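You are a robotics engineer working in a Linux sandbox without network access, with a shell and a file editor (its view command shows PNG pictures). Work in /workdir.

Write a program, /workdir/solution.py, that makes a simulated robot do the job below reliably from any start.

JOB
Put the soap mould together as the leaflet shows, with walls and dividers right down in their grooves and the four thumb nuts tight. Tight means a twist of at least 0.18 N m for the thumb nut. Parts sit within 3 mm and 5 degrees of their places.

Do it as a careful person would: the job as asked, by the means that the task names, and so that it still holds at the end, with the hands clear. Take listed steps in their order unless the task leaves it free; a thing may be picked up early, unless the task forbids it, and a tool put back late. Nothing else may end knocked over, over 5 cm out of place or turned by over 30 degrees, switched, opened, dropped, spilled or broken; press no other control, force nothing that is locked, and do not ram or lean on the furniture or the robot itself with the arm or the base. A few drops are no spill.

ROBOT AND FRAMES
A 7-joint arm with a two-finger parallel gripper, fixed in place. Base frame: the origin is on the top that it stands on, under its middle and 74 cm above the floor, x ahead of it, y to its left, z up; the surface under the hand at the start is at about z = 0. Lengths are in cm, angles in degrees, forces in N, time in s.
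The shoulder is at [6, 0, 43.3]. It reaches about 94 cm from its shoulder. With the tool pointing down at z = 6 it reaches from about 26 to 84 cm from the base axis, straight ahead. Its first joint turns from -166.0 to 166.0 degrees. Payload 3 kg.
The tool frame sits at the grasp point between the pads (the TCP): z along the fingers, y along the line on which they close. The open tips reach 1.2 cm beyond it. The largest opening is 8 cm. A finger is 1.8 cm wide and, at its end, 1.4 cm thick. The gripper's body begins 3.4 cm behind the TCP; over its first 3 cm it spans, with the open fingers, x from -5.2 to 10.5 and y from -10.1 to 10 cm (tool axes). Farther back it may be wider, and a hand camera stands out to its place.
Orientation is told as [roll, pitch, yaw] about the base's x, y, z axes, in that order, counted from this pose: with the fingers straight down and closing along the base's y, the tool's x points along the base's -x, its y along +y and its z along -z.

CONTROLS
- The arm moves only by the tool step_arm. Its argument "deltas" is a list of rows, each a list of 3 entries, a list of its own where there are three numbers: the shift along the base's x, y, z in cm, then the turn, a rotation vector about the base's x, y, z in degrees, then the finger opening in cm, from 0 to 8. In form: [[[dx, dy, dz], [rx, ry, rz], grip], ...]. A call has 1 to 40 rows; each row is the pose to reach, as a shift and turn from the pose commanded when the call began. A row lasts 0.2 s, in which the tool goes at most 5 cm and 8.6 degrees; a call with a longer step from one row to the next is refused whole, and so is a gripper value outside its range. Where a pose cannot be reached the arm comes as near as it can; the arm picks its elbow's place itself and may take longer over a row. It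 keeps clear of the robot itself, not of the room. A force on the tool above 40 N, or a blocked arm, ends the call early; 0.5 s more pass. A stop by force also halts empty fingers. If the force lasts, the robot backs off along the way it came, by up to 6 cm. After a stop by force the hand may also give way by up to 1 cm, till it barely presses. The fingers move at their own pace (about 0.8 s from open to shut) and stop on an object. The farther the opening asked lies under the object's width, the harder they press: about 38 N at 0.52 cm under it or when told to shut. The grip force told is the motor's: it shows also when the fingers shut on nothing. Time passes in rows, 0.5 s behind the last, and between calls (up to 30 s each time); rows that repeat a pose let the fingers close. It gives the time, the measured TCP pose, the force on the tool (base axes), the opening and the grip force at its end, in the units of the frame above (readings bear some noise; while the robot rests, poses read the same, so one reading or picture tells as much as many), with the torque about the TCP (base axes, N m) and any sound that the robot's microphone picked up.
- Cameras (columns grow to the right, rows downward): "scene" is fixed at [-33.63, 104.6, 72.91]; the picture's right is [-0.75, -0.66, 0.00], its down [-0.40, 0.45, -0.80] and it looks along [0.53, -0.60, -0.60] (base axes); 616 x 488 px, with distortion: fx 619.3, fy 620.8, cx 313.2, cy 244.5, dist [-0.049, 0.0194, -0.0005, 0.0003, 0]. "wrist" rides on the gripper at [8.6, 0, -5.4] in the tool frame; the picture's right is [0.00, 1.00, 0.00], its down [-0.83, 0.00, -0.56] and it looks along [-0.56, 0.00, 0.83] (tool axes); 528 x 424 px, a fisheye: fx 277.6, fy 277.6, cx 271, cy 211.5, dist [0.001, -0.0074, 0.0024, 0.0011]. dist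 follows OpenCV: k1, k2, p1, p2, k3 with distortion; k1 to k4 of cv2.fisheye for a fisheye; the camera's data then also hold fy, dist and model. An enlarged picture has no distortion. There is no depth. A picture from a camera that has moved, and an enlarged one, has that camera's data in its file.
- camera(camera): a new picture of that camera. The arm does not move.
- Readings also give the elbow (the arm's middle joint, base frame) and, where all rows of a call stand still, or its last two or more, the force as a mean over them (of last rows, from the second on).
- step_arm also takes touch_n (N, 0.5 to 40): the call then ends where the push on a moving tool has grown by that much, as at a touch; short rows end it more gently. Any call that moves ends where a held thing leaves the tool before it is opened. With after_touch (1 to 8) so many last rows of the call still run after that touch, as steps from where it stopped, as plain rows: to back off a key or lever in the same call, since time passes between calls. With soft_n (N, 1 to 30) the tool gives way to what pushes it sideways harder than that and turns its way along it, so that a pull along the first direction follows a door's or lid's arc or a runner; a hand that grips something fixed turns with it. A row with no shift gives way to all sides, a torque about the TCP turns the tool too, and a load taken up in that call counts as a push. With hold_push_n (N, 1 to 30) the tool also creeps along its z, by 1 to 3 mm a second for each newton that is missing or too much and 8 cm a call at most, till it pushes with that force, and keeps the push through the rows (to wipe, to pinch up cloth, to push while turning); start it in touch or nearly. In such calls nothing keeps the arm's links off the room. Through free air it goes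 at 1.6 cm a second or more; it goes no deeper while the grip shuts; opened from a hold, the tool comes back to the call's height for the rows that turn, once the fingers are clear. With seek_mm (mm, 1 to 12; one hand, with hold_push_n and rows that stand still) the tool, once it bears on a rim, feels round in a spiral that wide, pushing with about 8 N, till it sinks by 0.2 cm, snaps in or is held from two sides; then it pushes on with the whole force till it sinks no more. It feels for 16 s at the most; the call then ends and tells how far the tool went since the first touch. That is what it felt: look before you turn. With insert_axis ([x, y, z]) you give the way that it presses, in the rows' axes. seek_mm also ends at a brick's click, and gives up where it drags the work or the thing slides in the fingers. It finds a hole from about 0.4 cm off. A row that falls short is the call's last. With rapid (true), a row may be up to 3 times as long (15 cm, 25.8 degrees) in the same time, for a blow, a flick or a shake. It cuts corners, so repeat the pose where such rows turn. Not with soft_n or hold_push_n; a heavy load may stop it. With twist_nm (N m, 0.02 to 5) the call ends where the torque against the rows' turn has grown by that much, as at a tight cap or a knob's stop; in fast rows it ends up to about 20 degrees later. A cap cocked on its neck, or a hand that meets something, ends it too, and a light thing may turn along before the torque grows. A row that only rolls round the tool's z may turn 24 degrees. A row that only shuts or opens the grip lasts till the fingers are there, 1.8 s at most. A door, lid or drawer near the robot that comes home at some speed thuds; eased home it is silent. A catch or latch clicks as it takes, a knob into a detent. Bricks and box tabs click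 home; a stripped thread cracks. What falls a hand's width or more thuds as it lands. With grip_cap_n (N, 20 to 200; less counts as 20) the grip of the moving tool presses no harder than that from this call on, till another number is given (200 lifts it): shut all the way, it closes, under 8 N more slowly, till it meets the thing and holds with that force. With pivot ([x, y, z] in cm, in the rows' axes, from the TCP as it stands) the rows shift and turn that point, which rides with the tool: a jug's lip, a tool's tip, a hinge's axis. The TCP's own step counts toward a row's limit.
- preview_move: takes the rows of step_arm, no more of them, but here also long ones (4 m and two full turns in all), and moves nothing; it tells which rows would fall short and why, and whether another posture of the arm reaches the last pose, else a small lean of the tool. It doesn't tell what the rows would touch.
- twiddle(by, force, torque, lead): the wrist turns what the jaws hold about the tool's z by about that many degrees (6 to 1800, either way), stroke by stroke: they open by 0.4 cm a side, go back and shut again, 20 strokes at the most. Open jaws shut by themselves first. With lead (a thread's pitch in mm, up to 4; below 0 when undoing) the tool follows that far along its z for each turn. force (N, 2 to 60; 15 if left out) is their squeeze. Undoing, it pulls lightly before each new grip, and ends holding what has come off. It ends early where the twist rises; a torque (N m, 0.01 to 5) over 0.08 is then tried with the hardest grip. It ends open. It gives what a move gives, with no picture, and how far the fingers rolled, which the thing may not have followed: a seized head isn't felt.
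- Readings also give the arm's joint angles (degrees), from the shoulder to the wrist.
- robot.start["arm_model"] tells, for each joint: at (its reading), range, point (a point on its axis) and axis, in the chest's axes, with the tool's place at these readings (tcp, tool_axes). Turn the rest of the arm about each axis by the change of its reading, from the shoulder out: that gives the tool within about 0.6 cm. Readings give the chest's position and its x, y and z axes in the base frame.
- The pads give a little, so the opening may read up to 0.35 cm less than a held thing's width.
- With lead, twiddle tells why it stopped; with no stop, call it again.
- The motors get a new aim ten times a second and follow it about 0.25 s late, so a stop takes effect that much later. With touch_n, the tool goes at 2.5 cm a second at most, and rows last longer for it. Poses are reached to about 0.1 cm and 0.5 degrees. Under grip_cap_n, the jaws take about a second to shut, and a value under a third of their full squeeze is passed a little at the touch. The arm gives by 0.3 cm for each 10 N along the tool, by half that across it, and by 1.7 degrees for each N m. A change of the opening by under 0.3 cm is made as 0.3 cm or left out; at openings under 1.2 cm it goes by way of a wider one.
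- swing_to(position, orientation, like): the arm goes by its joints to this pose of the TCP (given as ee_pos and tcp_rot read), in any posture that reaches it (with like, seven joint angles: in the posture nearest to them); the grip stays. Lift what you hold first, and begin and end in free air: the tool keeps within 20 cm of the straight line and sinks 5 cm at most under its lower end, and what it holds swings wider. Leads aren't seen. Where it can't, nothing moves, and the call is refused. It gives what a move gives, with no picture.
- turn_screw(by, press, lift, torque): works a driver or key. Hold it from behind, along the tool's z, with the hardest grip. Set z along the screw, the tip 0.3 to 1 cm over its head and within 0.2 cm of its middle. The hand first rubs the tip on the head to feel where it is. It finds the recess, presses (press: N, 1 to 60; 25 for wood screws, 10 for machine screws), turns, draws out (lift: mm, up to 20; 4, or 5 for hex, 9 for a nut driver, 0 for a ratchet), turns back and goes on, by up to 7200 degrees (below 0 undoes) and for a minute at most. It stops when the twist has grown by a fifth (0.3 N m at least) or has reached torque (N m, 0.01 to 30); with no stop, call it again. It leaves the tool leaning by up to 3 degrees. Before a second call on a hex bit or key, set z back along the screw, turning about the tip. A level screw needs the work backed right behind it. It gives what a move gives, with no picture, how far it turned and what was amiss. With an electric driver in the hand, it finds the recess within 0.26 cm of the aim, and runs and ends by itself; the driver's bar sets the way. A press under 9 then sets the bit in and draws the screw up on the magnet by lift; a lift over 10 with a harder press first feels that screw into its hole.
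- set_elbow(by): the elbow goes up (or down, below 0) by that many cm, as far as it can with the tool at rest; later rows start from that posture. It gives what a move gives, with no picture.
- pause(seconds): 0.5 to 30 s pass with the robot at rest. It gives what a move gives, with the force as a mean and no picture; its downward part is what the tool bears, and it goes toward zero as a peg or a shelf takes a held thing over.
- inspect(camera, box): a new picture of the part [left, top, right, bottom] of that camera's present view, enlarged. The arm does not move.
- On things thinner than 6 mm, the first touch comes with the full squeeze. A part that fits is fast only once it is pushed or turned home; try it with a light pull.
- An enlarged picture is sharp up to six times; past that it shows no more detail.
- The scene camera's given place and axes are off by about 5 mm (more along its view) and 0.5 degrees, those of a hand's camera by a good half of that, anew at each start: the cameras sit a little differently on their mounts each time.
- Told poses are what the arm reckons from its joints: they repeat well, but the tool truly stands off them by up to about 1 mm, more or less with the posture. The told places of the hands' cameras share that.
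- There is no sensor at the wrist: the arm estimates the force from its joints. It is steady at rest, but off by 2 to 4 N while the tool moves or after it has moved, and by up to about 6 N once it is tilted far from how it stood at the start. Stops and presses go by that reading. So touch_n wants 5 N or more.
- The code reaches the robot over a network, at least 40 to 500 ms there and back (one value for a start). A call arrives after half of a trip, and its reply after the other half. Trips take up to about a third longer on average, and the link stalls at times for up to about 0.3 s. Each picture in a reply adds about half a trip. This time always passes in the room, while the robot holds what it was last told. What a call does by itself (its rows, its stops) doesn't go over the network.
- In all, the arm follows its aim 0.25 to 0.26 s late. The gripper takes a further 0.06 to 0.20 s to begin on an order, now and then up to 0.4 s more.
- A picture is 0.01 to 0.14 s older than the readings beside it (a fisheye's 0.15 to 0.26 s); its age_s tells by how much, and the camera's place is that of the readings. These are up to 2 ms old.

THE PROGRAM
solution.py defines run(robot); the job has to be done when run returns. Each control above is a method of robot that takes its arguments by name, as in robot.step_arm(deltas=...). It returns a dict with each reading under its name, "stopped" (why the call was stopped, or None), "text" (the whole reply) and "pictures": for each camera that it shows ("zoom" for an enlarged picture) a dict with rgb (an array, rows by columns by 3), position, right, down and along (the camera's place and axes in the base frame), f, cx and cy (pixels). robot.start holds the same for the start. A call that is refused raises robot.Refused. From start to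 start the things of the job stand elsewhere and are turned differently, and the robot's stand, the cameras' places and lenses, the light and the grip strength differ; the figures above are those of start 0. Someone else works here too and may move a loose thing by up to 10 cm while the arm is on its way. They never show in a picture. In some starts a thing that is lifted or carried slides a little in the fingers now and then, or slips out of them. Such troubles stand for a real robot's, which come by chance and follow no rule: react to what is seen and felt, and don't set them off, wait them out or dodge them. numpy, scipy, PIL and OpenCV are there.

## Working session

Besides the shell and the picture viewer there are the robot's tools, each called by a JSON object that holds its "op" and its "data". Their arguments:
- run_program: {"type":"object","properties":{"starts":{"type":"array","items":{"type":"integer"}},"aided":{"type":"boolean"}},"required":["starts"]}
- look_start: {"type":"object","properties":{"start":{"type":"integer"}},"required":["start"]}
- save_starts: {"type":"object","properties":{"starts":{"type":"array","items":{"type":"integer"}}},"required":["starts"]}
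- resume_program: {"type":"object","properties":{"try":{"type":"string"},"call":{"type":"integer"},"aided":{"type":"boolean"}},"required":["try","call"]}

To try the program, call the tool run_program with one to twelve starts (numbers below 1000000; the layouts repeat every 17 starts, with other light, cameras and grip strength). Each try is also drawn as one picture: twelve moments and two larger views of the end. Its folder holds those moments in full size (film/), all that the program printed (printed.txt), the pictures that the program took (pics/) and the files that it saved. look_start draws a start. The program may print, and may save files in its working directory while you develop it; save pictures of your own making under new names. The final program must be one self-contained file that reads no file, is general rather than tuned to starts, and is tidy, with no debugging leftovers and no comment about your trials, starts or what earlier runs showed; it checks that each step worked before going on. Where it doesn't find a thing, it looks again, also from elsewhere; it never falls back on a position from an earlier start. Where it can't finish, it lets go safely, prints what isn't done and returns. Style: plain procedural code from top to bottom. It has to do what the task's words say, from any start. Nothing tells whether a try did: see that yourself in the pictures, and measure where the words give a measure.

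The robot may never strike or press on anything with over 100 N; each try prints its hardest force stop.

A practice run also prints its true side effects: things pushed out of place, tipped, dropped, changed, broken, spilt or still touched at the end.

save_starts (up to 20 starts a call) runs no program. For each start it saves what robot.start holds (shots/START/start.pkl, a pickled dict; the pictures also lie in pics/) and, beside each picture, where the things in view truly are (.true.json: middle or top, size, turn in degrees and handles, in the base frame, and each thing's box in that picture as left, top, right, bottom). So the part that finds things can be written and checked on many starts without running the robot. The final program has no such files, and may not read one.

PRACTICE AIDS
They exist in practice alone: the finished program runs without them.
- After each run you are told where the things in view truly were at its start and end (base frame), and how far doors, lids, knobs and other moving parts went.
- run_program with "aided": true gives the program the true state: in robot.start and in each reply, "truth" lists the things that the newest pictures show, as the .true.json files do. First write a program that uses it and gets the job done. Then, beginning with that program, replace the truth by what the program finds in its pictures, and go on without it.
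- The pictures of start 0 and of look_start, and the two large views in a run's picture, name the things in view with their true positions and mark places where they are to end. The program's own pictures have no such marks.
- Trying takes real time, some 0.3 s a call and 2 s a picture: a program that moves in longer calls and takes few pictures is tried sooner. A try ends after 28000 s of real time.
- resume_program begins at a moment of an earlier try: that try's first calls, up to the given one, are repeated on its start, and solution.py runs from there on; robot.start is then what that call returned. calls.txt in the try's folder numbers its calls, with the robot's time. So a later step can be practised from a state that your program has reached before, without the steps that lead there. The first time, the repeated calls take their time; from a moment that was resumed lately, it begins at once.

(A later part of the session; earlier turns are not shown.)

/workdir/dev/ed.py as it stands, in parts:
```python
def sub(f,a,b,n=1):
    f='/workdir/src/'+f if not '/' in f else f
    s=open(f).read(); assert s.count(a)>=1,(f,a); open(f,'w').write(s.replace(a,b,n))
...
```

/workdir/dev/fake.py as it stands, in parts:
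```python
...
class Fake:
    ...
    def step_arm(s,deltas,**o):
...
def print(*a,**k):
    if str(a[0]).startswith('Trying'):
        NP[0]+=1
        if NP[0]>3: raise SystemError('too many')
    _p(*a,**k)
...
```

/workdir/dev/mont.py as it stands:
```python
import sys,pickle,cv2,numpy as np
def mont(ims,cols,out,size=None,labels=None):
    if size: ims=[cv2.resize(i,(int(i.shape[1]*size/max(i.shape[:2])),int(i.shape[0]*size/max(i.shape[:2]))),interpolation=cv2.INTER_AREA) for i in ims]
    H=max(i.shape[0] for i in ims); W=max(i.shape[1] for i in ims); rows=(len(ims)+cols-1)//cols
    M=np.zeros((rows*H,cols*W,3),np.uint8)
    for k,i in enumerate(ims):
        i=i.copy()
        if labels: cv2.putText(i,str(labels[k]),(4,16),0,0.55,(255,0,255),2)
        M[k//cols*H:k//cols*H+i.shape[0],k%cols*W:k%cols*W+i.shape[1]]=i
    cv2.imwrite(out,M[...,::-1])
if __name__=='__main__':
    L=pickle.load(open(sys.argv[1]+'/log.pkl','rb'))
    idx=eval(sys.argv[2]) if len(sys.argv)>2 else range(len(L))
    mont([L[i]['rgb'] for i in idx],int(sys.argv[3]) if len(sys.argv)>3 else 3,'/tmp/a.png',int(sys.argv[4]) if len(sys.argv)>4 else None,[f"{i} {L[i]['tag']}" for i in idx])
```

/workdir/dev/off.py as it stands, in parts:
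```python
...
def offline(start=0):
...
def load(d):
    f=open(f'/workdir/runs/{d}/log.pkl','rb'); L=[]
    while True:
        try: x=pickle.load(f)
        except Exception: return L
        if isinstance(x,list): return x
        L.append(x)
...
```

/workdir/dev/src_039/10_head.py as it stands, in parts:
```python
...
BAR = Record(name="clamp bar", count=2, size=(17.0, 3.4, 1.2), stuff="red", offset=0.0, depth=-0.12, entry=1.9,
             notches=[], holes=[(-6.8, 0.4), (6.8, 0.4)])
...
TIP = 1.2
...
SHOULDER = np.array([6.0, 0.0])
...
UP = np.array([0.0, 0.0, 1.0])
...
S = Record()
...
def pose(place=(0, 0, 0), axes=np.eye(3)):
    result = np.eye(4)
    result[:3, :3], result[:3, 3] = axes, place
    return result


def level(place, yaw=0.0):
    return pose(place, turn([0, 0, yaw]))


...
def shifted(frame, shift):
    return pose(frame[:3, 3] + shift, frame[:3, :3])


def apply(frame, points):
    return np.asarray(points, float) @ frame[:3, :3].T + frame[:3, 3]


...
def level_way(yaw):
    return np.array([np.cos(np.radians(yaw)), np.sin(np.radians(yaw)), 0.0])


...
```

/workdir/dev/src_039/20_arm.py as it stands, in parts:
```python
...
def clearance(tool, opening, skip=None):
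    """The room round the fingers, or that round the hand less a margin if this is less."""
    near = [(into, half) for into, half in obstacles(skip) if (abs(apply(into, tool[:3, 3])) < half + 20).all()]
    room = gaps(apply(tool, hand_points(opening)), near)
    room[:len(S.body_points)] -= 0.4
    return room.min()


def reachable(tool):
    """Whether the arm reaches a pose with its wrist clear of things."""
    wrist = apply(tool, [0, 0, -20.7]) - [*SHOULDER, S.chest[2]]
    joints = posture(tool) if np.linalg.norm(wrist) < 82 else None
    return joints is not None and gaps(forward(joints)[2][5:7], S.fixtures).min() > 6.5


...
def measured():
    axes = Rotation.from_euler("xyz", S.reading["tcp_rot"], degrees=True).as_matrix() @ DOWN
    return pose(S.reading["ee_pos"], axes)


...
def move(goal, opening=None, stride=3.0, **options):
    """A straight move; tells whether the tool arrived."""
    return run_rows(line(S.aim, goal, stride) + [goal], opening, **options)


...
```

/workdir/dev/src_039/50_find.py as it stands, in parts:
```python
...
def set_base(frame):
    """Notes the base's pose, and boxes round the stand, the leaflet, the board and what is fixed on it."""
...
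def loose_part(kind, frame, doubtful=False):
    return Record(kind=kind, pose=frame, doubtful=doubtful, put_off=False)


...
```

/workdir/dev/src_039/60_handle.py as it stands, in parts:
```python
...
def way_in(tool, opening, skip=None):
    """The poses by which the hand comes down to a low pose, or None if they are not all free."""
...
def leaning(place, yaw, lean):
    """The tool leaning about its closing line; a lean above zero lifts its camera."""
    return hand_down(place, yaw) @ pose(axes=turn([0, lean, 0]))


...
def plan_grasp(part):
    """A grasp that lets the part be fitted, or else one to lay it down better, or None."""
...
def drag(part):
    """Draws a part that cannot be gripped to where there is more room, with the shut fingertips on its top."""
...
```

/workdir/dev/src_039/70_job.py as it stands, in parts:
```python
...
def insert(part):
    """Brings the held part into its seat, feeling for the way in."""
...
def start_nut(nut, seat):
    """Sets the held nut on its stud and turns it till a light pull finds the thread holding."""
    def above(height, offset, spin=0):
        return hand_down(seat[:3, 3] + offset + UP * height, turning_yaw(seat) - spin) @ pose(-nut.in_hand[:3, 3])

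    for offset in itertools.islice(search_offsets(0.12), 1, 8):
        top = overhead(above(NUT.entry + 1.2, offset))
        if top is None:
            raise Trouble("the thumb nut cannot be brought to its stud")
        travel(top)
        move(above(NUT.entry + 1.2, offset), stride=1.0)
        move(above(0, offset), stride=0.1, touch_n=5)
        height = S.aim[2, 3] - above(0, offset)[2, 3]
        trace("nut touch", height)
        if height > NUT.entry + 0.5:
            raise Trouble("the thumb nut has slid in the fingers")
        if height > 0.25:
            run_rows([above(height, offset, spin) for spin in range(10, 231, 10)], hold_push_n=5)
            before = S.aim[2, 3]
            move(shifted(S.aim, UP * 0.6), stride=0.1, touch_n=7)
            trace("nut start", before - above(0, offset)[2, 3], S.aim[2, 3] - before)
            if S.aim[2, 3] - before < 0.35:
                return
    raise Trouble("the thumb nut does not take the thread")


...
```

```bash
cd /workdir; cat src/30_cam.py; ls runs/039_start101/film; cat runs/039_start98/printed.txt | head -8
```

```text
# ---------------------------------------------------------------- cameras

def camera_view(picture):
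    """A picture with its camera's pose as told."""
    axes = np.array([picture["right"], picture["down"], picture["along"]], float).T
    told = pose(picture["position"], Rotation.from_matrix(axes).as_matrix())
    return Record(rgb=np.asarray(picture["rgb"], np.float32), told=told, pose=told,
                  focal=np.array([picture["f"], picture.get("fy", picture["f"])]),
                  centre=np.array([picture["cx"], picture["cy"]]),
                  model=picture.get("model"), dist=picture.get("dist"), hand=[])


def wrist_view(picture):
    """A wrist picture with the calibrated camera pose, the tool's pose and the hand's boxes."""
    view = camera_view(picture)
    S.mounts.append(inv(measured()) @ view.told)
    mount = np.median(S.mounts, axis=0)
    mount = pose(mount[:3, 3], Rotation.from_matrix(mount[:3, :3]).as_matrix())
    view.pose, view.tool = view.told @ S.lens_error, view.told @ inv(mount)
    width = S.reading["gripper_width"]
    view.hand = [box(view.tool, np.array(low) - 0.15, np.array(high) + 0.15)
                 for low, high in finger_boxes(width) + HAND_BOXES[:1]]
    return view


def look():
    S.robot.pause(seconds=0.5)
    return wrist_view(S.robot.camera(camera="wrist")["pictures"]["wrist"])


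def look_closely(point, radius):
    """An enlarged picture of what lies within a radius of a point."""
    view = look()
    half = max(44.0, view.focal[0] * radius / np.linalg.norm(point - view.pose[:3, 3]))
    middle = np.clip(project(view, point), half + 1, np.array(view.rgb.shape[1::-1]) - half - 1)
    try:
        reply = S.robot.inspect(camera="wrist", box=[*(middle - half).tolist(), *(middle + half).tolist()])
    except S.robot.Refused:
        return view
    close = wrist_view(reply["pictures"]["zoom"])
    close.rgb = cv2.resize(close.rgb, None, fx=0.5, fy=0.5, interpolation=cv2.INTER_AREA)
    close.focal, close.centre = close.focal / 2, close.centre / 2 - 0.25
    return close


def go_to_lookout(point, height, yaw=None, lead=0.4, unlike=None):
    """Takes the camera so high over a point and so many heights short of it, or as nearly so as it can.

    It looks toward the given yaw if there is one, and not from the same side as the view named unlike.
    """
    options = []
    start = heading(S.aim[:, 1]) - 90 if yaw is None else yaw
    for spin, share, more in itertools.product(range(-180, 180, 15), (1, 0.8, 0.65), (0, 0.2, -0.2, -0.4, 0.45)):
        lens = point + height * share * (UP - max(lead + more, 0.0) * level_way(start + spin))
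        tool = hand_down(lens, start + spin) @ pose(-LENS)
        outward = tool[:2, 3] - SHOULDER
        reach = np.linalg.norm(outward)
        for wanted in {np.clip(reach, 27, 78), np.clip(reach, 33, 72)}:
            shift = np.array([*(outward * (wanted / reach - 1)), max(0.0, TRAVEL_Z - tool[2, 3])])
            cost = abs(spin) / (150 if yaw is None else 60) + 4 * (1 - share) + 7 * abs(more) + np.linalg.norm(shift)
            if unlike is not None and unit(lens + shift - point) @ unit(unlike.pose[:3, 3] - point) > 0.87:
                cost += 6
            options.append((cost, shifted(tool, shift)))
    tools = (tool for _, tool in sorted(options, key=lambda option: option[0]))
    for tool in itertools.islice((tool for tool in tools if clearance(tool, 8.0) > 2.5 and reachable(tool)), 0, 30, 10):
        try:
            return travel(tool)
        except Trouble:
            continue
    raise Trouble("there is no place to look from")


def try_lookout(point, height, yaw=None):
    """Goes to a lookout that can be done without; tells whether it got there."""
    try:
        go_to_lookout(np.array(point), height, yaw)
    except Trouble:
        return False
    return True


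def project(view, points):
    """Pixel places of points in the base frame."""
    local = (np.asarray(points, float) - view.pose[:3, 3]) @ view.pose[:3, :3]
    if view.model == "fisheye":
        radius = np.hypot(local[..., 0], local[..., 1]) + 1e-9
        angle = np.arctan2(radius, local[..., 2])
        bent = angle * np.polyval([*view.dist[::-1], 1.0], np.minimum(angle, 1.4) ** 2)
        flat = local[..., :2] * (bent / radius)[..., None]
    else:
        flat = local[..., :2] / np.maximum(local[..., 2:], 1e-3)
        if view.dist is not None:
            square = np.minimum((flat ** 2).sum(-1, keepdims=True), 3.0)
            flat = flat * np.polyval([view.dist[4], view.dist[1], view.dist[0], 1.0], square)
    return flat * view.focal + view.centre


def in_picture(view, pixels, margin=3):
    rows, columns = view.rgb.shape[:2]
    inside = ((pixels > margin) & (pixels < np.array([columns, rows]) - 1 - margin)).all(-1)
    if view.model == "fisheye":
        inside &= np.linalg.norm(pixels - view.centre, axis=-1) < 1.08 * view.focal[0]
    return inside


def hidden(view, points, boxes):
    """Which points lie behind one of the boxes."""
    result = np.zeros(points.shape[:-1], bool)
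    for into, half in boxes:
        start = apply(into, view.pose[:3, 3])
        way = apply(into, points) - start + 1e-9
        first, second = (-half - start) / way, (half - start) / way
        enter, leave = np.minimum(first, second).max(-1), np.maximum(first, second).min(-1)
        result |= (enter < leave) & (enter < 1) & (leave > 0)
    return result


def colours(view, pixels):
    pixels = pixels.astype(np.float32)
    return cv2.remap(view.rgb, pixels[..., 0], pixels[..., 1], cv2.INTER_LINEAR, borderMode=cv2.BORDER_REPLICATE)


00_0s.png
01_70s.png
02_108s.png
03_175s.png
04_271s.png
05_418s.png
06_624s.png
07_979s.png
08_1239s.png
09_1531s.png
10_1791s.png
11_2201s.png
Trying again: the clamp bar is not where it was.
Trying again: the clamp bar cannot be reached.
Trying again: the clamp bar cannot be reached.
Trying again: the clamp bar cannot be reached.
Trying again: the clamp bar cannot be reached.
Trying again: the clamp bar cannot be reached.
Trying again: the clamp bar cannot be reached.
Trying again: the clamp bar cannot be reached.
```

```bash
cd /workdir; sed -n 138,160p runs/031_start75/trace.txt | cut -c1-200; echo; sed -n 130,146p runs/021_start46/trace.txt | cut -c1-200; echo; sed -n 122,142p runs/024_start61/trace.txt | cut -c1-200; grep -h "nut touch\|nut start" runs/03[1-7]*/trace.txt | awk '{print $4,$5,$6}' | paste - - | head -70
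```

```text
1025 #95 nut touch 0.67
1032 #95 nut start 0.52 0.00
1098 #95 twiddle 900.00 [27.63, 29.73, 11.19] None
1159 #95 twiddle 900.00 [27.62, 29.73, 10.9] None
1184 #95 twiddle 164.00 [27.63, 29.69, 10.78] the twist at the wrist rose to the torque asked for
1194 #99 located thumb nut [17.54 55.57  3.61][0.3 0.1 0. ] 1.16 measure_nut
1194 #99 plan ('[ 0.   -0.   -0.62][-180.    -0.3  -75.1]', True)
1200 #101 stud [-0.13 -0.   -0.  ] 0.59
1206 #102 confirm [ 0.1   0.03 -0.01][ 0. -0.  0.] 0.71
1229 #103 nut touch 0.66
1237 #103 nut start 0.66 0.60
1251 #103 nut touch 0.68
1258 #103 nut start 0.66 0.60
1272 #103 nut touch 0.80
1280 #103 nut start 0.63 0.00
1344 #103 twiddle 900.00 [41.19, 52.16, 11.11] None
1407 #103 twiddle 900.00 [41.26, 52.11, 10.76] None
1432 #103 twiddle 167.00 [41.29, 52.13, 10.73] the twist at the wrist rose to the torque asked for
1456 #103 twiddle 2.00 [41.16, 29.75, 10.88] the twist at the wrist rose to the torque asked for
1480 #103 twiddle 22.00 [27.58, 52.21, 10.88] the twist at the wrist rose to the torque asked for
1502 #103 twiddle 2.00 [27.57, 29.77, 10.92] the twist at the wrist rose to the torque asked for
1524 #103 twiddle 2.00 [41.17, 52.18, 10.9] the twist at the wrist rose to the torque asked for
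1524 #103 PRINT The mould is put together.

836 #110 located thumb nut [ 9.87 28.85  2.41][ 0.1 -0.  -0. ] 1.35
836 #110 plan ('[-0.08 -0.29 -0.62][180.    0.1  75. ]', True)
842 #112 stud [-0.01  0.2   0.  ] 0.98
851 #113 confirm [-0.1  -0.01 -0.  ][0. 0. 0.] 0.76
871 #114 nut touch 0.80
878 #114 nut start 0.75 0.60
890 #114 nut touch 0.76
898 #114 nut start 0.79 0.60
911 #114 nut touch 0.86
911 #114 STOP step_arm stopped in row 23: the force on the tool passed its limit at 40 N (the readings are from after the stop); the  [27.78, 24.85, 11.51]
919 #114 nut start 0.85 0.60
931 #114 nut touch 0.76
937 #114 nut start 0.67 0.00
953 #118 located thumb nut [15.44 27.25  3.61][-0.1  0.1 -0. ] 1.01
953 #118 plan ('[ 0.   -0.   -0.62][180.   -0.1  45. ]', True)
960 #120 stud [ 0.01  0.18 -0.  ] 0.61
969 #121 confirm [ 0.02  0.08 -0.02][ 0. -0.  0.] 0.79

568 #81 plan ('[ 0.    0.   -0.63][-179.9    0.    89.9]', True)
575 #83 stud [-0.01  0.01 -0.  ] 0.97
584 #84 confirm [-0.1   0.01 -0.  ][0. 0. 0.] 0.68
603 #85 nut touch 0.71
610 #85 nut start 0.69 0.60
622 #85 nut touch 0.72
629 #85 nut start 0.57 0.00
640 #89 located thumb nut [10.58 34.45  2.42][0.  0.2 0. ] 1.41 measure_nut
640 #89 plan ('[ 0.    0.   -0.63][179.8  -0.1  74.9]', True)
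645 #91 stud [-0.1   0.01 -0.  ] 0.74
654 #92 confirm [ 0.05 -0.03 -0.  ][ 0. -0. -0.] 0.76
674 #93 nut touch 0.74
681 #93 nut start 0.72 0.60
694 #93 nut touch 0.74
702 #93 nut start 0.73 0.60
715 #93 nut touch 0.67
722 #93 nut start 0.57 0.00
739 #97 located thumb nut [15.83 37.23  3.61][-0.1  0.  -0. ] 1.41 measure_nut
739 #97 plan ('[ 0.    0.   -0.62][-179.9    0.   -60.1]', True)
747 #99 stud [-0.13  0.12  0.  ] 0.98
753 #100 confirm [ 0.02 -0.03  0.  ][-0.  0.  0.] 0.59
touch 0.62 	start 0.53 0.00
touch 0.76 	start 0.65 0.00
touch 0.63 	start 0.57 0.00
touch 0.75 	start 0.63 0.00
touch 0.59 	start 0.53 0.00
touch 0.57 	start 0.53 0.00
touch 0.64 	start 0.57 0.00
touch 0.62 	start 0.52 0.00
touch 0.57 	start 0.50 0.01
touch 0.62 	start 0.56 0.01
touch 0.61 	start 0.55 0.01
touch 0.62 	start 0.57 0.00
touch 0.62 	start 0.55 0.00
touch 0.58 	start 0.53 0.00
touch 0.65 	start 0.56 0.00
touch 0.58 	start 0.49 0.00
touch 0.63 	start 0.55 0.00
touch 0.66 	start 0.59 0.01
touch 0.61 	start 0.55 0.01
touch 0.68 	start 0.56 0.00
touch 0.58 	start 0.51 0.00
touch 0.66 	start 0.59 0.05
touch 0.67 	start 0.52 0.00
touch 0.66 	start 0.66 0.60
touch 0.68 	start 0.66 0.60
touch 0.80 	start 0.63 0.00
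touch 0.54 	start 0.48 0.01
touch 0.60 	start 0.52 0.00
touch 0.59 	start 0.53 0.00
touch 0.62 	start 0.56 0.01
touch 0.62 	start 0.50 0.00
touch 0.65 	start 0.52 0.01
touch 0.61 	start 0.52 0.00
touch 0.71 	start 0.56 0.00
touch 0.63 	start 0.59 -0.01
touch 0.77 	start 0.60 0.01
touch 0.58 	start 0.51 0.00
touch 0.60 	start 0.52 0.00
touch 0.63 	start 0.55 -0.02
touch 0.59 	start 0.53 0.00
touch 0.63 	start 0.53 0.00
touch 0.61 	start 0.54 -0.03
touch 0.60 	start 0.55 -0.01
touch 0.62 	start 0.53 0.00
touch 0.64 	start 0.59 0.00
touch 0.62 	start 0.54 0.00
touch 0.57 	start 0.51 0.00
touch 0.59 	start 0.48 0.00
touch 0.56 	start 0.48 0.00
touch 0.69 	start 0.58 0.00
```

```bash
cd /workdir; ls runs/039_start101/pics | sort -n | awk -F_ '$1>490 && $1<620' | grep png | tr '\n' ' '; cat dev/strip.py; cat dev/hook_resume.py; cat rs.sh mk.sh
```

```text
493_wrist.png 497_wrist.png 518_wrist.png 519_zoom.png 522_wrist.png 523_zoom.png 526_wrist.png 529_wrist.png 530_zoom.png 533_wrist.png 534_zoom.png 540_wrist.png 544_wrist.png 557_wrist.png 558_zoom.png 561_wrist.png 562_zoom.png 565_wrist.png 566_zoom.png 571_wrist.png 575_wrist.png import cv2,glob,numpy as np,json,sys
P=f'/workdir/runs/{sys.argv[1]}/'; a,b=int(sys.argv[2]),int(sys.argv[3]); zs=[int(x) for x in sys.argv[4:]]
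calls=[l.split() for l in open(P+'calls.txt')]; pc=[c for c in calls if c[3] in('camera','inspect')]
fs=sorted(glob.glob(P+'pics/*.png'),key=lambda f:int(f.split('/')[-1].split('_')[0]))[2:]
ims=[]
for f,c in zip(fs,pc):
    if a<=int(c[0])<=b and ('zoom' not in f or int(c[0]) in zs):
        j=json.load(open(f[:-4]+'.json'))
        im=cv2.resize(cv2.imread(f),(352,283)); im=(255*(im/255.)**.6).astype(np.uint8)
        cv2.putText(im,f'{c[0]} {c[1]}s '+' '.join(f'{x:.0f}' for x in j['position']),(4,18),0,.55,(0,255,255),2); ims.append(im)
while len(ims)%5: ims.append(np.zeros_like(ims[0]))
cv2.imwrite('/workdir/dev/o.png',np.vstack([np.hstack(ims[i:i+5]) for i in range(0,len(ims),5)]))

def run(robot):
    global CAP
    import json
    d,i,name,extra,_=min(json.load(open('/workdir/dev/resume.json')),key=lambda c:abs(c[4]-robot.start['t']))
    f=open(f'/workdir/runs/{d}/log.pkl','rb')
    for _ in range(i+1): p=pickle.load(f)
    st=p['state']; K={k.name:k for k in KIT}; r=Spy(robot)
    r.start=dict(robot.start); r.start.setdefault('arm_model',pickle.load(open('/workdir/shots/0/start.pkl','rb'))['arm_model'])
    for k in p['rep']: r.start.setdefault(k,p['rep'][k])
    prepare(r); S.truth=None; S.opening=max(0,S.reading['gripper_width'])
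    S.lens_error=st['lens']; S.racks=list(st['racks']); set_base(st['base'])
    S.loose=[loose_part(K[n],f) for n,f in st['loose']]; S.fitted=[Record(kind=K[n],pose=f) for n,f in st['fitted']]
    if extra: S.loose.insert(0,loose_part(K[name],level(extra[:3],extra[3])))
    CAP=S.reading['t']+900; t=time.time()
    try: fit_one(K[name]); print('fitted')
    except (Trouble,SystemError) as e: print('failed',e)
    finally: trace('real time',round(time.time()-t))
#!/bin/bash
echo "$1" > dev/resume.json; cat src/*.py dev/hooks.py dev/hook_resume.py > solution.py
#!/bin/bash
cd /workdir; cat src/*.py dev/hooks.py > solution.py; python3 -m py_compile solution.py && wc -l solution.py
```

```bash
cd /workdir; cat > solution.py <<'EOF'
import numpy as np
def show(tag, r):
    print(tag, round(r["t"],1), r["ee_pos"], r["tcp_rot"], "F", r["contact_force"], "T", r["wrist_torque"], r["gripper_width"], r.get("stopped"))
def truth(robot):
    r = robot.camera(camera="scene"); r2 = robot.camera(camera="wrist")
    for t in (r.get("truth") or []) + (r2.get("truth") or []):
        if "nut" in t["name"] or "base" in t["name"]:
            print("    ", {k: v for k, v in t.items() if k in ("name", "centre", "yaw", "tilt", "turn", "top")})
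def run(robot):
    show("start", robot.start)
    print(robot.start["text"][:1500])
    r = robot.step_arm(deltas=[[[0,0,0.1*k],[0,0,0],0.0] for k in (1,2,3,4,5,6,6)], touch_n=7); show("pull", r)
    show("pause", robot.pause(seconds=0.5)); truth(robot)
    for k in range(3):
        r = robot.step_arm(deltas=[[[0,0,0.5],[0,0,0],0.0]]*2); show("up", r)
        show("pause", robot.pause(seconds=0.5))
    truth(robot)
EOF
```

```text
(no output)
```

```bash
cd /workdir; cat > dev/t_bar98.py <<'EOF'
exec(open('/workdir/dev/off.py').read())
offline(0)
class Stop(Exception): pass
def trace(*a):
    if a[0]=='drag': S.sh=a[2]; S.tl=a[1]; raise Stop
set_base(level((34.5,36,3.2),-90))
p=loose_part(BAR,level((34.9,84.8,1.2),100)); S.loose=[p]
t=time.time(); print(plan_grasp(p), time.time()-t)
try: drag(p)
except Stop: print(S.sh,S.tl)
except Trouble as e: print(e)
print(time.time()-t)
for x in (-8,-7,-6,-3):
    top=apply(p.pose,[x,0,0])
    for lean in (0,20,38,50):
        print(x,lean,top,[yaw for yaw in range(0,360,20) if reachable(leaning(top,yaw,lean)@pose([0.8*(lean>0),0,-TIP]))], [yaw for yaw in range(0,360,20) if way_in(leaning(top,yaw,lean)@pose([0.8*(lean>0),0,-TIP]),0.0,p)])
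EOF
python3 dev/t_bar98.py
```

```text
None 3.2292673587799072
[-3.86  1.04  0.  ] [[ 0.39  0.87  0.31 35.89]
 [ 0.68 -0.5   0.53 78.8 ]
 [ 0.62  0.   -0.79  2.64]
 [ 0.    0.    0.    1.  ]]
4.643618106842041
-8 0 [36.29 76.92  1.2 ] [] []
-8 20 [36.29 76.92  1.2 ] [] []
-8 38 [36.29 76.92  1.2 ] [200, 240] [200, 240]
-8 50 [36.29 76.92  1.2 ] [200, 240, 300] [200, 240, 300]
-7 0 [36.12 77.91  1.2 ] [] []
-7 20 [36.12 77.91  1.2 ] [] []
-7 38 [36.12 77.91  1.2 ] [220, 240] [240]
-7 50 [36.12 77.91  1.2 ] [] []
-6 0 [35.94 78.89  1.2 ] [] []
-6 20 [35.94 78.89  1.2 ] [] []
-6 38 [35.94 78.89  1.2 ] [220, 240] [240]
-6 50 [35.94 78.89  1.2 ] [220] []
-3 0 [35.42 81.85  1.2 ] [] []
-3 20 [35.42 81.85  1.2 ] [] []
-3 38 [35.42 81.85  1.2 ] [] []
-3 50 [35.42 81.85  1.2 ] [] []
```

{"op": "resume_program", "data": {"try": "039_start101", "call": 530, "aided": true}}

```text
start 101: the program ran to its end; ended at 1258 s after 12 calls; force stops 0; side effects: mould nut3 is still touched; picture: runs/040_start101/film.png
truly, at the start (base frame, cm): side wall middle [33.5, 60.0, 3.5], turned -180.0 degrees; end wall middle [34.5, 66.0, 3.5], turned -180.0 degrees; clamp bar middle [27.6, 79.5, 1.8], turned -92.0 degrees; side wall middle [33.5, 22.0, 3.5], turned 0.0 degrees; end wall middle [34.5, 16.0, 3.5], turned 0.0 degrees; clamp bar middle [32.0, 1.6, 1.8], turned 60.0 degrees; long divider middle [34.5, 71.5, 3.4], turned 0.0 degrees; short divider middle [34.5, 10.5, 3.4], turned 0.0 degrees; thumb nut middle [11.6, 53.2, 1.2], turned 92.0 degrees; thumb nut middle [11.6, 47.7, 1.2], turned -103.0 degrees; thumb nut middle [9.0, 33.8, 1.2], turned 97.0 degrees; thumb nut middle [11.6, 26.8, 1.2], turned 164.0 degrees; mould work board middle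 [31.5, 41.0, 1.2], turned -90.0 degrees
truly, at the end (base frame, cm): side wall middle [27.8, 41.3, 6.1], turned -90.0 degrees; clamp bar middle [34.5, 52.3, 9.6], turned -91.0 degrees; side wall middle [41.4, 41.3, 6.3], turned 90.0 degrees; end wall middle [34.5, 31.7, 5.8], turned 0.0 degrees; clamp bar middle [34.5, 29.9, 8.5], turned -90.0 degrees; long divider middle [34.6, 41.2, 6.2], turned 90.0 degrees; short divider middle [34.6, 41.3, 6.2], turned 0.0 degrees; thumb nut middle [27.6, 29.9, 10.2], turned -146.0 degrees; thumb nut middle [41.2, 29.8, 10.4], turned 25.0 degrees; thumb nut middle [27.7, 52.3, 11.3], turned 27.0 degrees; thumb nut middle [41.3, 52.2, 12.0], turned -119.0 degrees; mould base middle [34.5, 41.3, 6.2], turned -90.0 degrees; mould work board middle [31.5, 41.1, 1.2], turned -90.0 degrees; soap mould leaflet middle [58.7, 39.8, 13.3], turned -90.0 degrees
.0001, -0.0001, 1.0]]
pull 1250.2 [41.21, 52.27, 11.16] [-0.1, 0.2, -14.2] F [-1.2, 6.0, -7.4] T [-0.39, 0.26, -0.02] 2.48 None
pause 1251.2 [41.23, 52.25, 11.16] [-0.1, 0.2, -14.2] F [-1.3, 5.6, -7.5] T [-0.41, 0.28, -0.03] 2.48 None
     {'name': 'thumb nut', 'centre': [27.7, 29.8, 10.1], 'yaw': -145.0, 'tilt': 0}
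     {'name': 'thumb nut', 'centre': [41.3, 29.8, 10.1], 'yaw': 25.0, 'tilt': 0}
     {'name': 'thumb nut', 'centre': [27.7, 52.2, 10.1], 'yaw': 28.0, 'tilt': 0}
     {'name': 'thumb nut', 'centre': [41.3, 52.2, 10.6], 'yaw': -119.0, 'tilt': 0}
     {'name': 'mould base', 'centre': [34.5, 41.0, 5.4], 'yaw': -90.0, 'tilt': 0}
     {'name': 'thumb nut', 'centre': [27.7, 29.8, 10.1], 'yaw': -145.0, 'tilt': 0}
     {'name': 'thumb nut', 'centre': [41.3, 29.8, 10.1], 'yaw': 25.0, 'tilt': 0}
     {'name': 'thumb nut', 'centre': [27.7, 52.2, 10.1], 'yaw': 28.0, 'tilt': 0}
     {'name': 'thumb nut', 'centre': [41.3, 52.2, 10.6], 'yaw': -119.0, 'tilt': 0}
     {'name': 'mould base', 'centre': [34.5, 41.0, 5.4], 'yaw': -90.0, 'tilt': 0}
up 1252.7 [41.28, 52.19, 11.54] [0.3, 0.3, -14.2] F [-2.3, 2.3, -11.9] T [-0.16, 0.03, 0.03] 2.48 None
pause 1253.7 [41.28, 52.18, 11.56] [0.2, 0.3, -14.2] F [-2.0, 2.3, -12.1] T [-0.12, 0.01, 0.06] 2.48 None
up 1254.7 [41.26, 52.1, 11.95] [0.0, 0.3, -14.2] F [-1.7, 0.5, -13.1] T [-0.28, 0.3, -0.02] 2.44 None
pause 1255.8 [41.31, 52.14, 12.04] [0.1, 0.3, -14.3] F [-0.8, 1.5, -11.8] T [-0.25, 0.25, -0.14] 2.44 None
up 1256.7 [41.24, 52.17, 12.58] [0.3, 0.1, -14.3] F [-0.1, 0.9, -12.7] T [-0.11, 0.21, -0.2] 2.44 None
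pause 1257.8 [41.25, 52.19, 12.61] [0.2, 0.2, -14.2] F [0.0, 0.7, -12.6] T [-0.07, 0.2, -0.2] 2.44 None
     {'name': 'thumb nut', 'centre': [27.6, 29.9, 10.2], 'yaw': -146.0, 'tilt': 3}
     {'name': 'thumb nut', 'centre': [41.2, 29.8, 10.4], 'yaw': 25.0, 'tilt': 3}
     {'name': 'thumb nut', 'centre': [27.7, 52.2, 11.3], 'yaw': 27.0, 'tilt': 3}
     {'name': 'thumb nut', 'centre': [41.3, 52.2, 12.0], 'yaw': -119.0, 'tilt': 3}
     {'name': 'mould base', 'centre': [34.5, 41.3, 6.2], 'yaw': -90.0, 'tilt': 3}
     {'name': 'thumb nut', 'centre': [27.6, 29.9, 10.2], 'yaw': -146.0, 'tilt': 3}
     {'name': 'thumb nut', 'centre': [41.2, 29.8, 10.4], 'yaw': 25.0, 'tilt': 3}
     {'name': 'thumb nut', 'centre': [27.7, 52.2, 11.3], 'yaw': 27.0, 'tilt': 3}
     {'name': 'thumb nut', 'centre': [41.3, 52.2, 12.0], 'yaw': -119.0, 'tilt': 3}
     {'name': 'mould base', 'centre': [34.5, 41.3, 6.2], 'yaw': -90.0, 'tilt': 3}
```

```bash
cd /workdir; head -22 runs/040_start101/printed.txt | cut -c1-400; cat > solution.py <<'EOF'
import numpy as np
def show(tag, r):
    print(tag, round(r["t"],1), r["ee_pos"], "F", r["contact_force"], r["gripper_width"], r.get("stopped"))
def truth(robot):
    r = robot.camera(camera="scene")
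    for t in (r.get("truth") or []):
        if "nut" in t["name"] or "base" in t["name"]:
            print("    ", t["centre"], t["tilt"])
def run(robot):
    show("start", robot.start)
    r = robot.step_arm(deltas=[[[0,0,0.1*k],[0,0,0],0.0] for k in list(range(1,16))+[15]], touch_n=7); show("pull", r)
    show("pause", robot.pause(seconds=0.5)); truth(robot)
EOF
```

```text
start 1248.2 [41.16, 52.32, 11.16] [-0.1, 0.2, -14.2] F [-3.9, 2.9, 4.1] T [-0.49, 0.27, 0.05] 2.44 None
t: 1248.2
ee_pos: [41.16, 52.32, 11.16]
tcp_rot: [-0.1, 0.2, -14.2]
contact_force: [-3.9, 2.9, 4.1]
wrist_torque: [-0.49, 0.27, 0.05]
gripper_width: 2.44
grip_force: 26.6
joint angles: [87.2, 50.2, -32.2, 103.8, 41.4, 38.6, 44.9]
elbow: [11.79, 28.49, 58.11]
joints allow a turn about the tool's z of: [80.0, -310.0]
chest position: [0.01, 0.01, 43.29]
chest axes: [[1.0, 0.0, 0.0001], [0.0, 1.0, 0.0001], [-0.0001, -0.0001, 1.0]]
pull 1250.2 [41.21, 52.27, 11.16] [-0.1, 0.2, -14.2] F [-1.2, 6.0, -7.4] T [-0.39, 0.26, -0.02] 2.48 None
pause 1251.2 [41.23, 52.25, 11.16] [-0.1, 0.2, -14.2] F [-1.3, 5.6, -7.5] T [-0.41, 0.28, -0.03] 2.48 None
     {'name': 'thumb nut', 'centre': [27.7, 29.8, 10.1], 'yaw': -145.0, 'tilt': 0}
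     {'name': 'thumb nut', 'centre': [41.3, 29.8, 10.1], 'yaw': 25.0, 'tilt': 0}
     {'name': 'thumb nut', 'centre': [27.7, 52.2, 10.1], 'yaw': 28.0, 'tilt': 0}
     {'name': 'thumb nut', 'centre': [41.3, 52.2, 10.6], 'yaw': -119.0, 'tilt': 0}
     {'name': 'mould base', 'centre': [34.5, 41.0, 5.4], 'yaw': -90.0, 'tilt': 0}
     {'name': 'thumb nut', 'centre': [27.7, 29.8, 10.1], 'yaw': -145.0, 'tilt': 0}
     {'name': 'thumb nut', 'centre': [41.3, 29.8, 10.1], 'yaw': 25.0, 'tilt': 0}
```

{"op": "resume_program", "data": {"try": "039_start101", "call": 530, "aided": true}}

```text
start 101: the program ran to its end; ended at 1252 s after 3 calls; force stops 0; side effects: mould nut3 is still touched; picture: runs/041_start101/film.png
truly, at the start (base frame, cm): side wall middle [33.5, 60.0, 3.5], turned -180.0 degrees; end wall middle [34.5, 66.0, 3.5], turned -180.0 degrees; clamp bar middle [27.6, 79.5, 1.8], turned -92.0 degrees; side wall middle [33.5, 22.0, 3.5], turned 0.0 degrees; end wall middle [34.5, 16.0, 3.5], turned 0.0 degrees; clamp bar middle [32.0, 1.6, 1.8], turned 60.0 degrees; long divider middle [34.5, 71.5, 3.4], turned 0.0 degrees; short divider middle [34.5, 10.5, 3.4], turned 0.0 degrees; thumb nut middle [11.6, 53.2, 1.2], turned 92.0 degrees; thumb nut middle [11.6, 47.7, 1.2], turned -103.0 degrees; thumb nut middle [9.0, 33.8, 1.2], turned 97.0 degrees; thumb nut middle [11.6, 26.8, 1.2], turned 164.0 degrees; mould work board middle [31.5, 41.0, 1.2], turned -90.0 degrees
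truly, at the end (base frame, cm): side wall middle [27.7, 41.1, 5.4], turned -90.0 degrees; clamp bar middle [34.4, 52.3, 8.3], turned -90.0 degrees; side wall middle [41.3, 41.0, 5.4], turned 90.0 degrees; end wall middle [34.5, 31.4, 5.5], turned 0.0 degrees; clamp bar middle [34.5, 29.8, 8.3], turned -90.0 degrees; long divider middle [34.5, 41.0, 5.4], turned 90.0 degrees; short divider middle [34.5, 41.1, 5.4], turned 0.0 degrees; thumb nut middle [27.7, 29.8, 10.1], turned -145.0 degrees; thumb nut middle [41.3, 29.8, 10.1], turned 25.0 degrees; thumb nut middle [27.7, 52.2, 10.1], turned 28.0 degrees; thumb nut middle [41.3, 52.2, 10.6], turned -119.0 degrees; mould base middle [34.5, 41.0, 5.4], turned -90.0 degrees; mould work board middle [31.5, 41.1, 1.2], turned -90.0 degrees; soap mould leaflet middle [58.7, 39.8, 13.3], turned -90.0 degrees
start 1248.2 [41.16, 52.32, 11.16] F [-3.9, 2.9, 4.1] 2.44 None
pull 1250.4 [41.22, 52.27, 11.15] F [-0.5, 3.5, -3.0] 2.44 stopped in row 8: the force on the tool changed by as much as was asked; the commanded pose now lies on the row's line, as far along as the tool got
pause 1251.5 [41.22, 52.27, 11.15] F [-2.8, 1.6, -1.3] 2.48 None
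     [27.7, 29.8, 10.1] 0
     [41.3, 29.8, 10.1] 0
     [27.7, 52.2, 10.1] 0
     [41.3, 52.2, 10.6] 0
     [34.5, 41.0, 5.4] 0
```

```bash
cd /workdir; python3 - <<'EOF'
import sys; sys.path.insert(0,'dev')
from ed import sub
sub('src/70_job.py','''            move(shifted(S.aim, UP * 0.6), stride=0.1, touch_n=7)
            trace("nut start", before - above(0, offset)[2, 3], S.aim[2, 3] - before)
            if S.aim[2, 3] - before < 0.35:
''','''            move(shifted(S.aim, UP * 0.65), stride=0.1, touch_n=7)
            trace("nut start", before - above(0, offset)[2, 3], measured()[2, 3] - before, S.reading["contact_force"])
            if measured()[2, 3] - before < 0.2:
''')
EOF
grep -n "" runs/039_start98/calls.txt | tail -5; python3 - <<'EOF'
import json,glob
P='/workdir/runs/039_start98/'
calls=[l.split() for l in open(P+'calls.txt')]; pc=[c for c in calls if c[3] in('camera','inspect')]
fs=sorted(glob.glob(P+'pics/*.png'),key=lambda f:int(f.split('/')[-1].split('_')[0]))[2:]
for f,c in list(zip(fs,pc))[:200]:
    if 200<int(c[0])<330:
        j=json.load(open(f[:-4]+'.json')); print(c[0],c[1],f.split('/')[-1],[round(x) for x in j['position']])
EOF
```

```text
423:423 970.8 s camera
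424:424 976.4 s swing_to
425:425 977.5 s pause
426:426 977.5 s camera
427:427 990.9 s swing_to
205 314.7 236_wrist.png [28, 5, 21]
209 320.4 240_wrist.png [28, 36, 18]
213 326.8 245_wrist.png [28, 36, 15]
220 338.2 252_wrist.png [25, 36, 26]
223 345.2 256_wrist.png [40, -15, 23]
226 350.4 259_wrist.png [30, -8, 23]
231 360.0 264_wrist.png [37, -16, 11]
235 365.7 269_wrist.png [37, -16, 7]
240 371.4 274_wrist.png [37, -16, 20]
244 380.4 278_wrist.png [26, 25, 18]
248 386.6 283_wrist.png [26, 25, 16]
255 395.8 290_wrist.png [25, 36, 26]
258 400.3 293_wrist.png [23, 69, 23]
261 403.9 297_wrist.png [35, 62, 23]
264 411.7 300_wrist.png [39, 80, 23]
267 417.6 303_wrist.png [33, 64, 23]
272 430.4 309_wrist.png [32, 79, 15]
276 436.9 313_wrist.png [34, 63, 23]
279 440.4 316_wrist.png [24, 71, 23]
282 445.7 319_wrist.png [24, 68, 29]
285 448.9 323_wrist.png [25, 67, 23]
288 455.5 326_wrist.png [33, 82, 23]
291 469.5 329_wrist.png [26, 66, 23]
294 476.2 333_wrist.png [34, 82, 23]
297 490.6 336_wrist.png [26, 66, 23]
300 497.2 339_wrist.png [34, 82, 23]
303 510.2 343_wrist.png [26, 66, 23]
306 516.9 346_wrist.png [34, 82, 23]
309 529.9 349_wrist.png [26, 66, 23]
312 536.6 353_wrist.png [34, 82, 23]
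315 552.1 356_wrist.png [26, 66, 23]
318 558.8 359_wrist.png [34, 82, 23]
321 574.3 363_wrist.png [26, 66, 23]
324 581.0 366_wrist.png [34, 82, 23]
327 597.2 369_wrist.png [26, 66, 23]
```

```bash
cd /workdir; cat > dev/t_bar98b.py <<'EOF'
exec(open('/workdir/dev/off.py').read())
offline(0)
print(np.array(S.model['range']))
set_base(level((34.5,36,3.2),-90))
for r in (79,81,82,83,84,85,86):
    top=np.r_[SHOULDER+r*level_way(72)[:2],1.2]
    for lean in (-40,-30,-20,20,30,38,45):
        T=lambda yaw:leaning(top,yaw,lean)@pose([0.8*np.sign(lean),0,-TIP])
        a=[yaw for yaw in range(0,360,10) if reachable(T(yaw)) ]
        b=[yaw for yaw in a if clearance(T(yaw),0.0)>0.0]
        c=[yaw for yaw in b if way_in(T(yaw),0.0)]
        if a: print(r,lean,a,b,c)
EOF
python3 dev/t_bar98b.py; sed -n 1,3p runs/039_start98/printed.txt; python3 dev/strip.py 039_start98 258 300
```

```text
[[-164.  164.]
 [ -99.   99.]
 [-164.  164.]
 [   6.  174.]
 [-164.  164.]
 [ -33.  179.]
 [-209.  119.]]
79 -40 [0, 10, 20, 60, 70, 80, 130, 140] [] []
79 -30 [0, 10, 20, 30, 40, 50, 60, 70, 80, 90, 100, 110, 120, 130, 140] [] []
79 -20 [0, 10, 20, 30, 40, 50, 60, 70, 80, 90, 100, 110, 120, 130, 140] [] []
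79 20 [180, 190, 200, 210, 220, 230, 240, 250, 260, 310, 320] [] []
79 30 [180, 190, 200, 210, 220, 230, 240, 250, 260, 300, 310, 320] [] []
79 38 [180, 190, 200, 240, 250, 260, 310, 320] [] []
79 45 [180, 190, 200, 240, 250, 260, 300, 310, 320] [] []
81 -40 [10, 20, 60, 70, 80, 120, 130] [] []
81 -30 [20, 30, 40, 50, 60, 70, 80, 90, 100, 110, 120, 130] [50, 60, 70, 80, 90, 100, 110, 120, 130] [50, 60, 70, 80, 90, 100, 110, 120, 130]
81 -20 [30, 40, 50, 60, 70, 80, 90, 100, 110, 120] [50, 60, 70, 80, 90, 100, 110, 120] [50, 60, 70, 80, 90, 100, 110, 120]
81 20 [210, 220, 230, 240, 250, 260] [230, 240, 250, 260] [230, 240, 250, 260]
81 30 [200, 210, 220, 230, 240, 250, 260, 300, 310] [230, 240, 250, 260, 300, 310] [230, 240, 250, 260, 300, 310]
81 38 [190, 200, 210, 240, 250, 260, 300, 310] [240, 250, 260, 300, 310] [240, 250, 260, 300, 310]
81 45 [190, 200, 210, 250, 260, 300, 310] [250, 260, 300, 310] [250, 260, 300, 310]
82 -40 [20, 30, 60, 70, 80, 120] [] []
82 -30 [30, 40, 50, 60, 70, 80, 90, 100, 110, 120] [30, 40, 50, 60, 70, 80, 90, 100, 110, 120] [30, 40, 50, 60, 70, 80, 90, 100, 110, 120]
82 -20 [50, 60, 70, 80, 90, 100] [50, 60, 70, 80, 90, 100] [50, 60, 70, 80, 90, 100]
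82 20 [230, 240, 250, 260] [230, 240, 250, 260] [230, 240, 250, 260]
82 30 [210, 220, 230, 240, 250, 260, 300] [210, 220, 230, 240, 250, 260, 300] [210, 220, 230, 240, 250, 260, 300]
82 38 [200, 210, 240, 250, 260, 300] [200, 210, 240, 250, 260, 300] [200, 240, 250, 260, 300]
82 45 [200, 210, 250, 260, 300] [200, 210, 250, 260, 300] [200, 250, 260, 300]
83 -40 [30, 60, 70, 80, 110, 120] [] []
83 -30 [40, 50, 60, 70, 80, 90, 100, 110] [40, 50, 60, 70, 80, 90, 100, 110] [40, 50, 60, 70, 80, 90, 100, 110]
83 30 [220, 230, 240, 250, 260] [220, 230, 240, 250, 260] [220, 230, 240, 250, 260]
83 38 [210, 220, 230, 240, 250, 260, 300] [210, 220, 230, 240, 250, 260, 300] [210, 240, 250, 260, 300]
83 45 [210, 250, 260, 300] [210, 250, 260, 300] [210, 250, 260, 300]
84 -40 [40, 50, 60, 70, 80, 90, 100, 110] [] []
84 -30 [50, 60, 70, 80, 90] [50, 60, 70, 80, 90] [50, 60, 70, 80, 90]
84 30 [230, 240, 250, 260] [230, 240, 250, 260] [230, 240, 250, 260]
84 38 [220, 230, 240, 250, 260] [220, 230, 240, 250, 260] [240, 250, 260]
84 45 [210, 220, 250] [210, 220, 250] [210, 250]
85 -40 [50, 60, 70, 80, 90] [] []
85 38 [240, 250, 260] [240, 250, 260] [240, 250, 260]
85 45 [230, 240, 250] [230, 240, 250] [250]
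Trying again: the clamp bar is not where it was.
Trying again: the clamp bar cannot be reached.
Trying again: the clamp bar cannot be reached.
```

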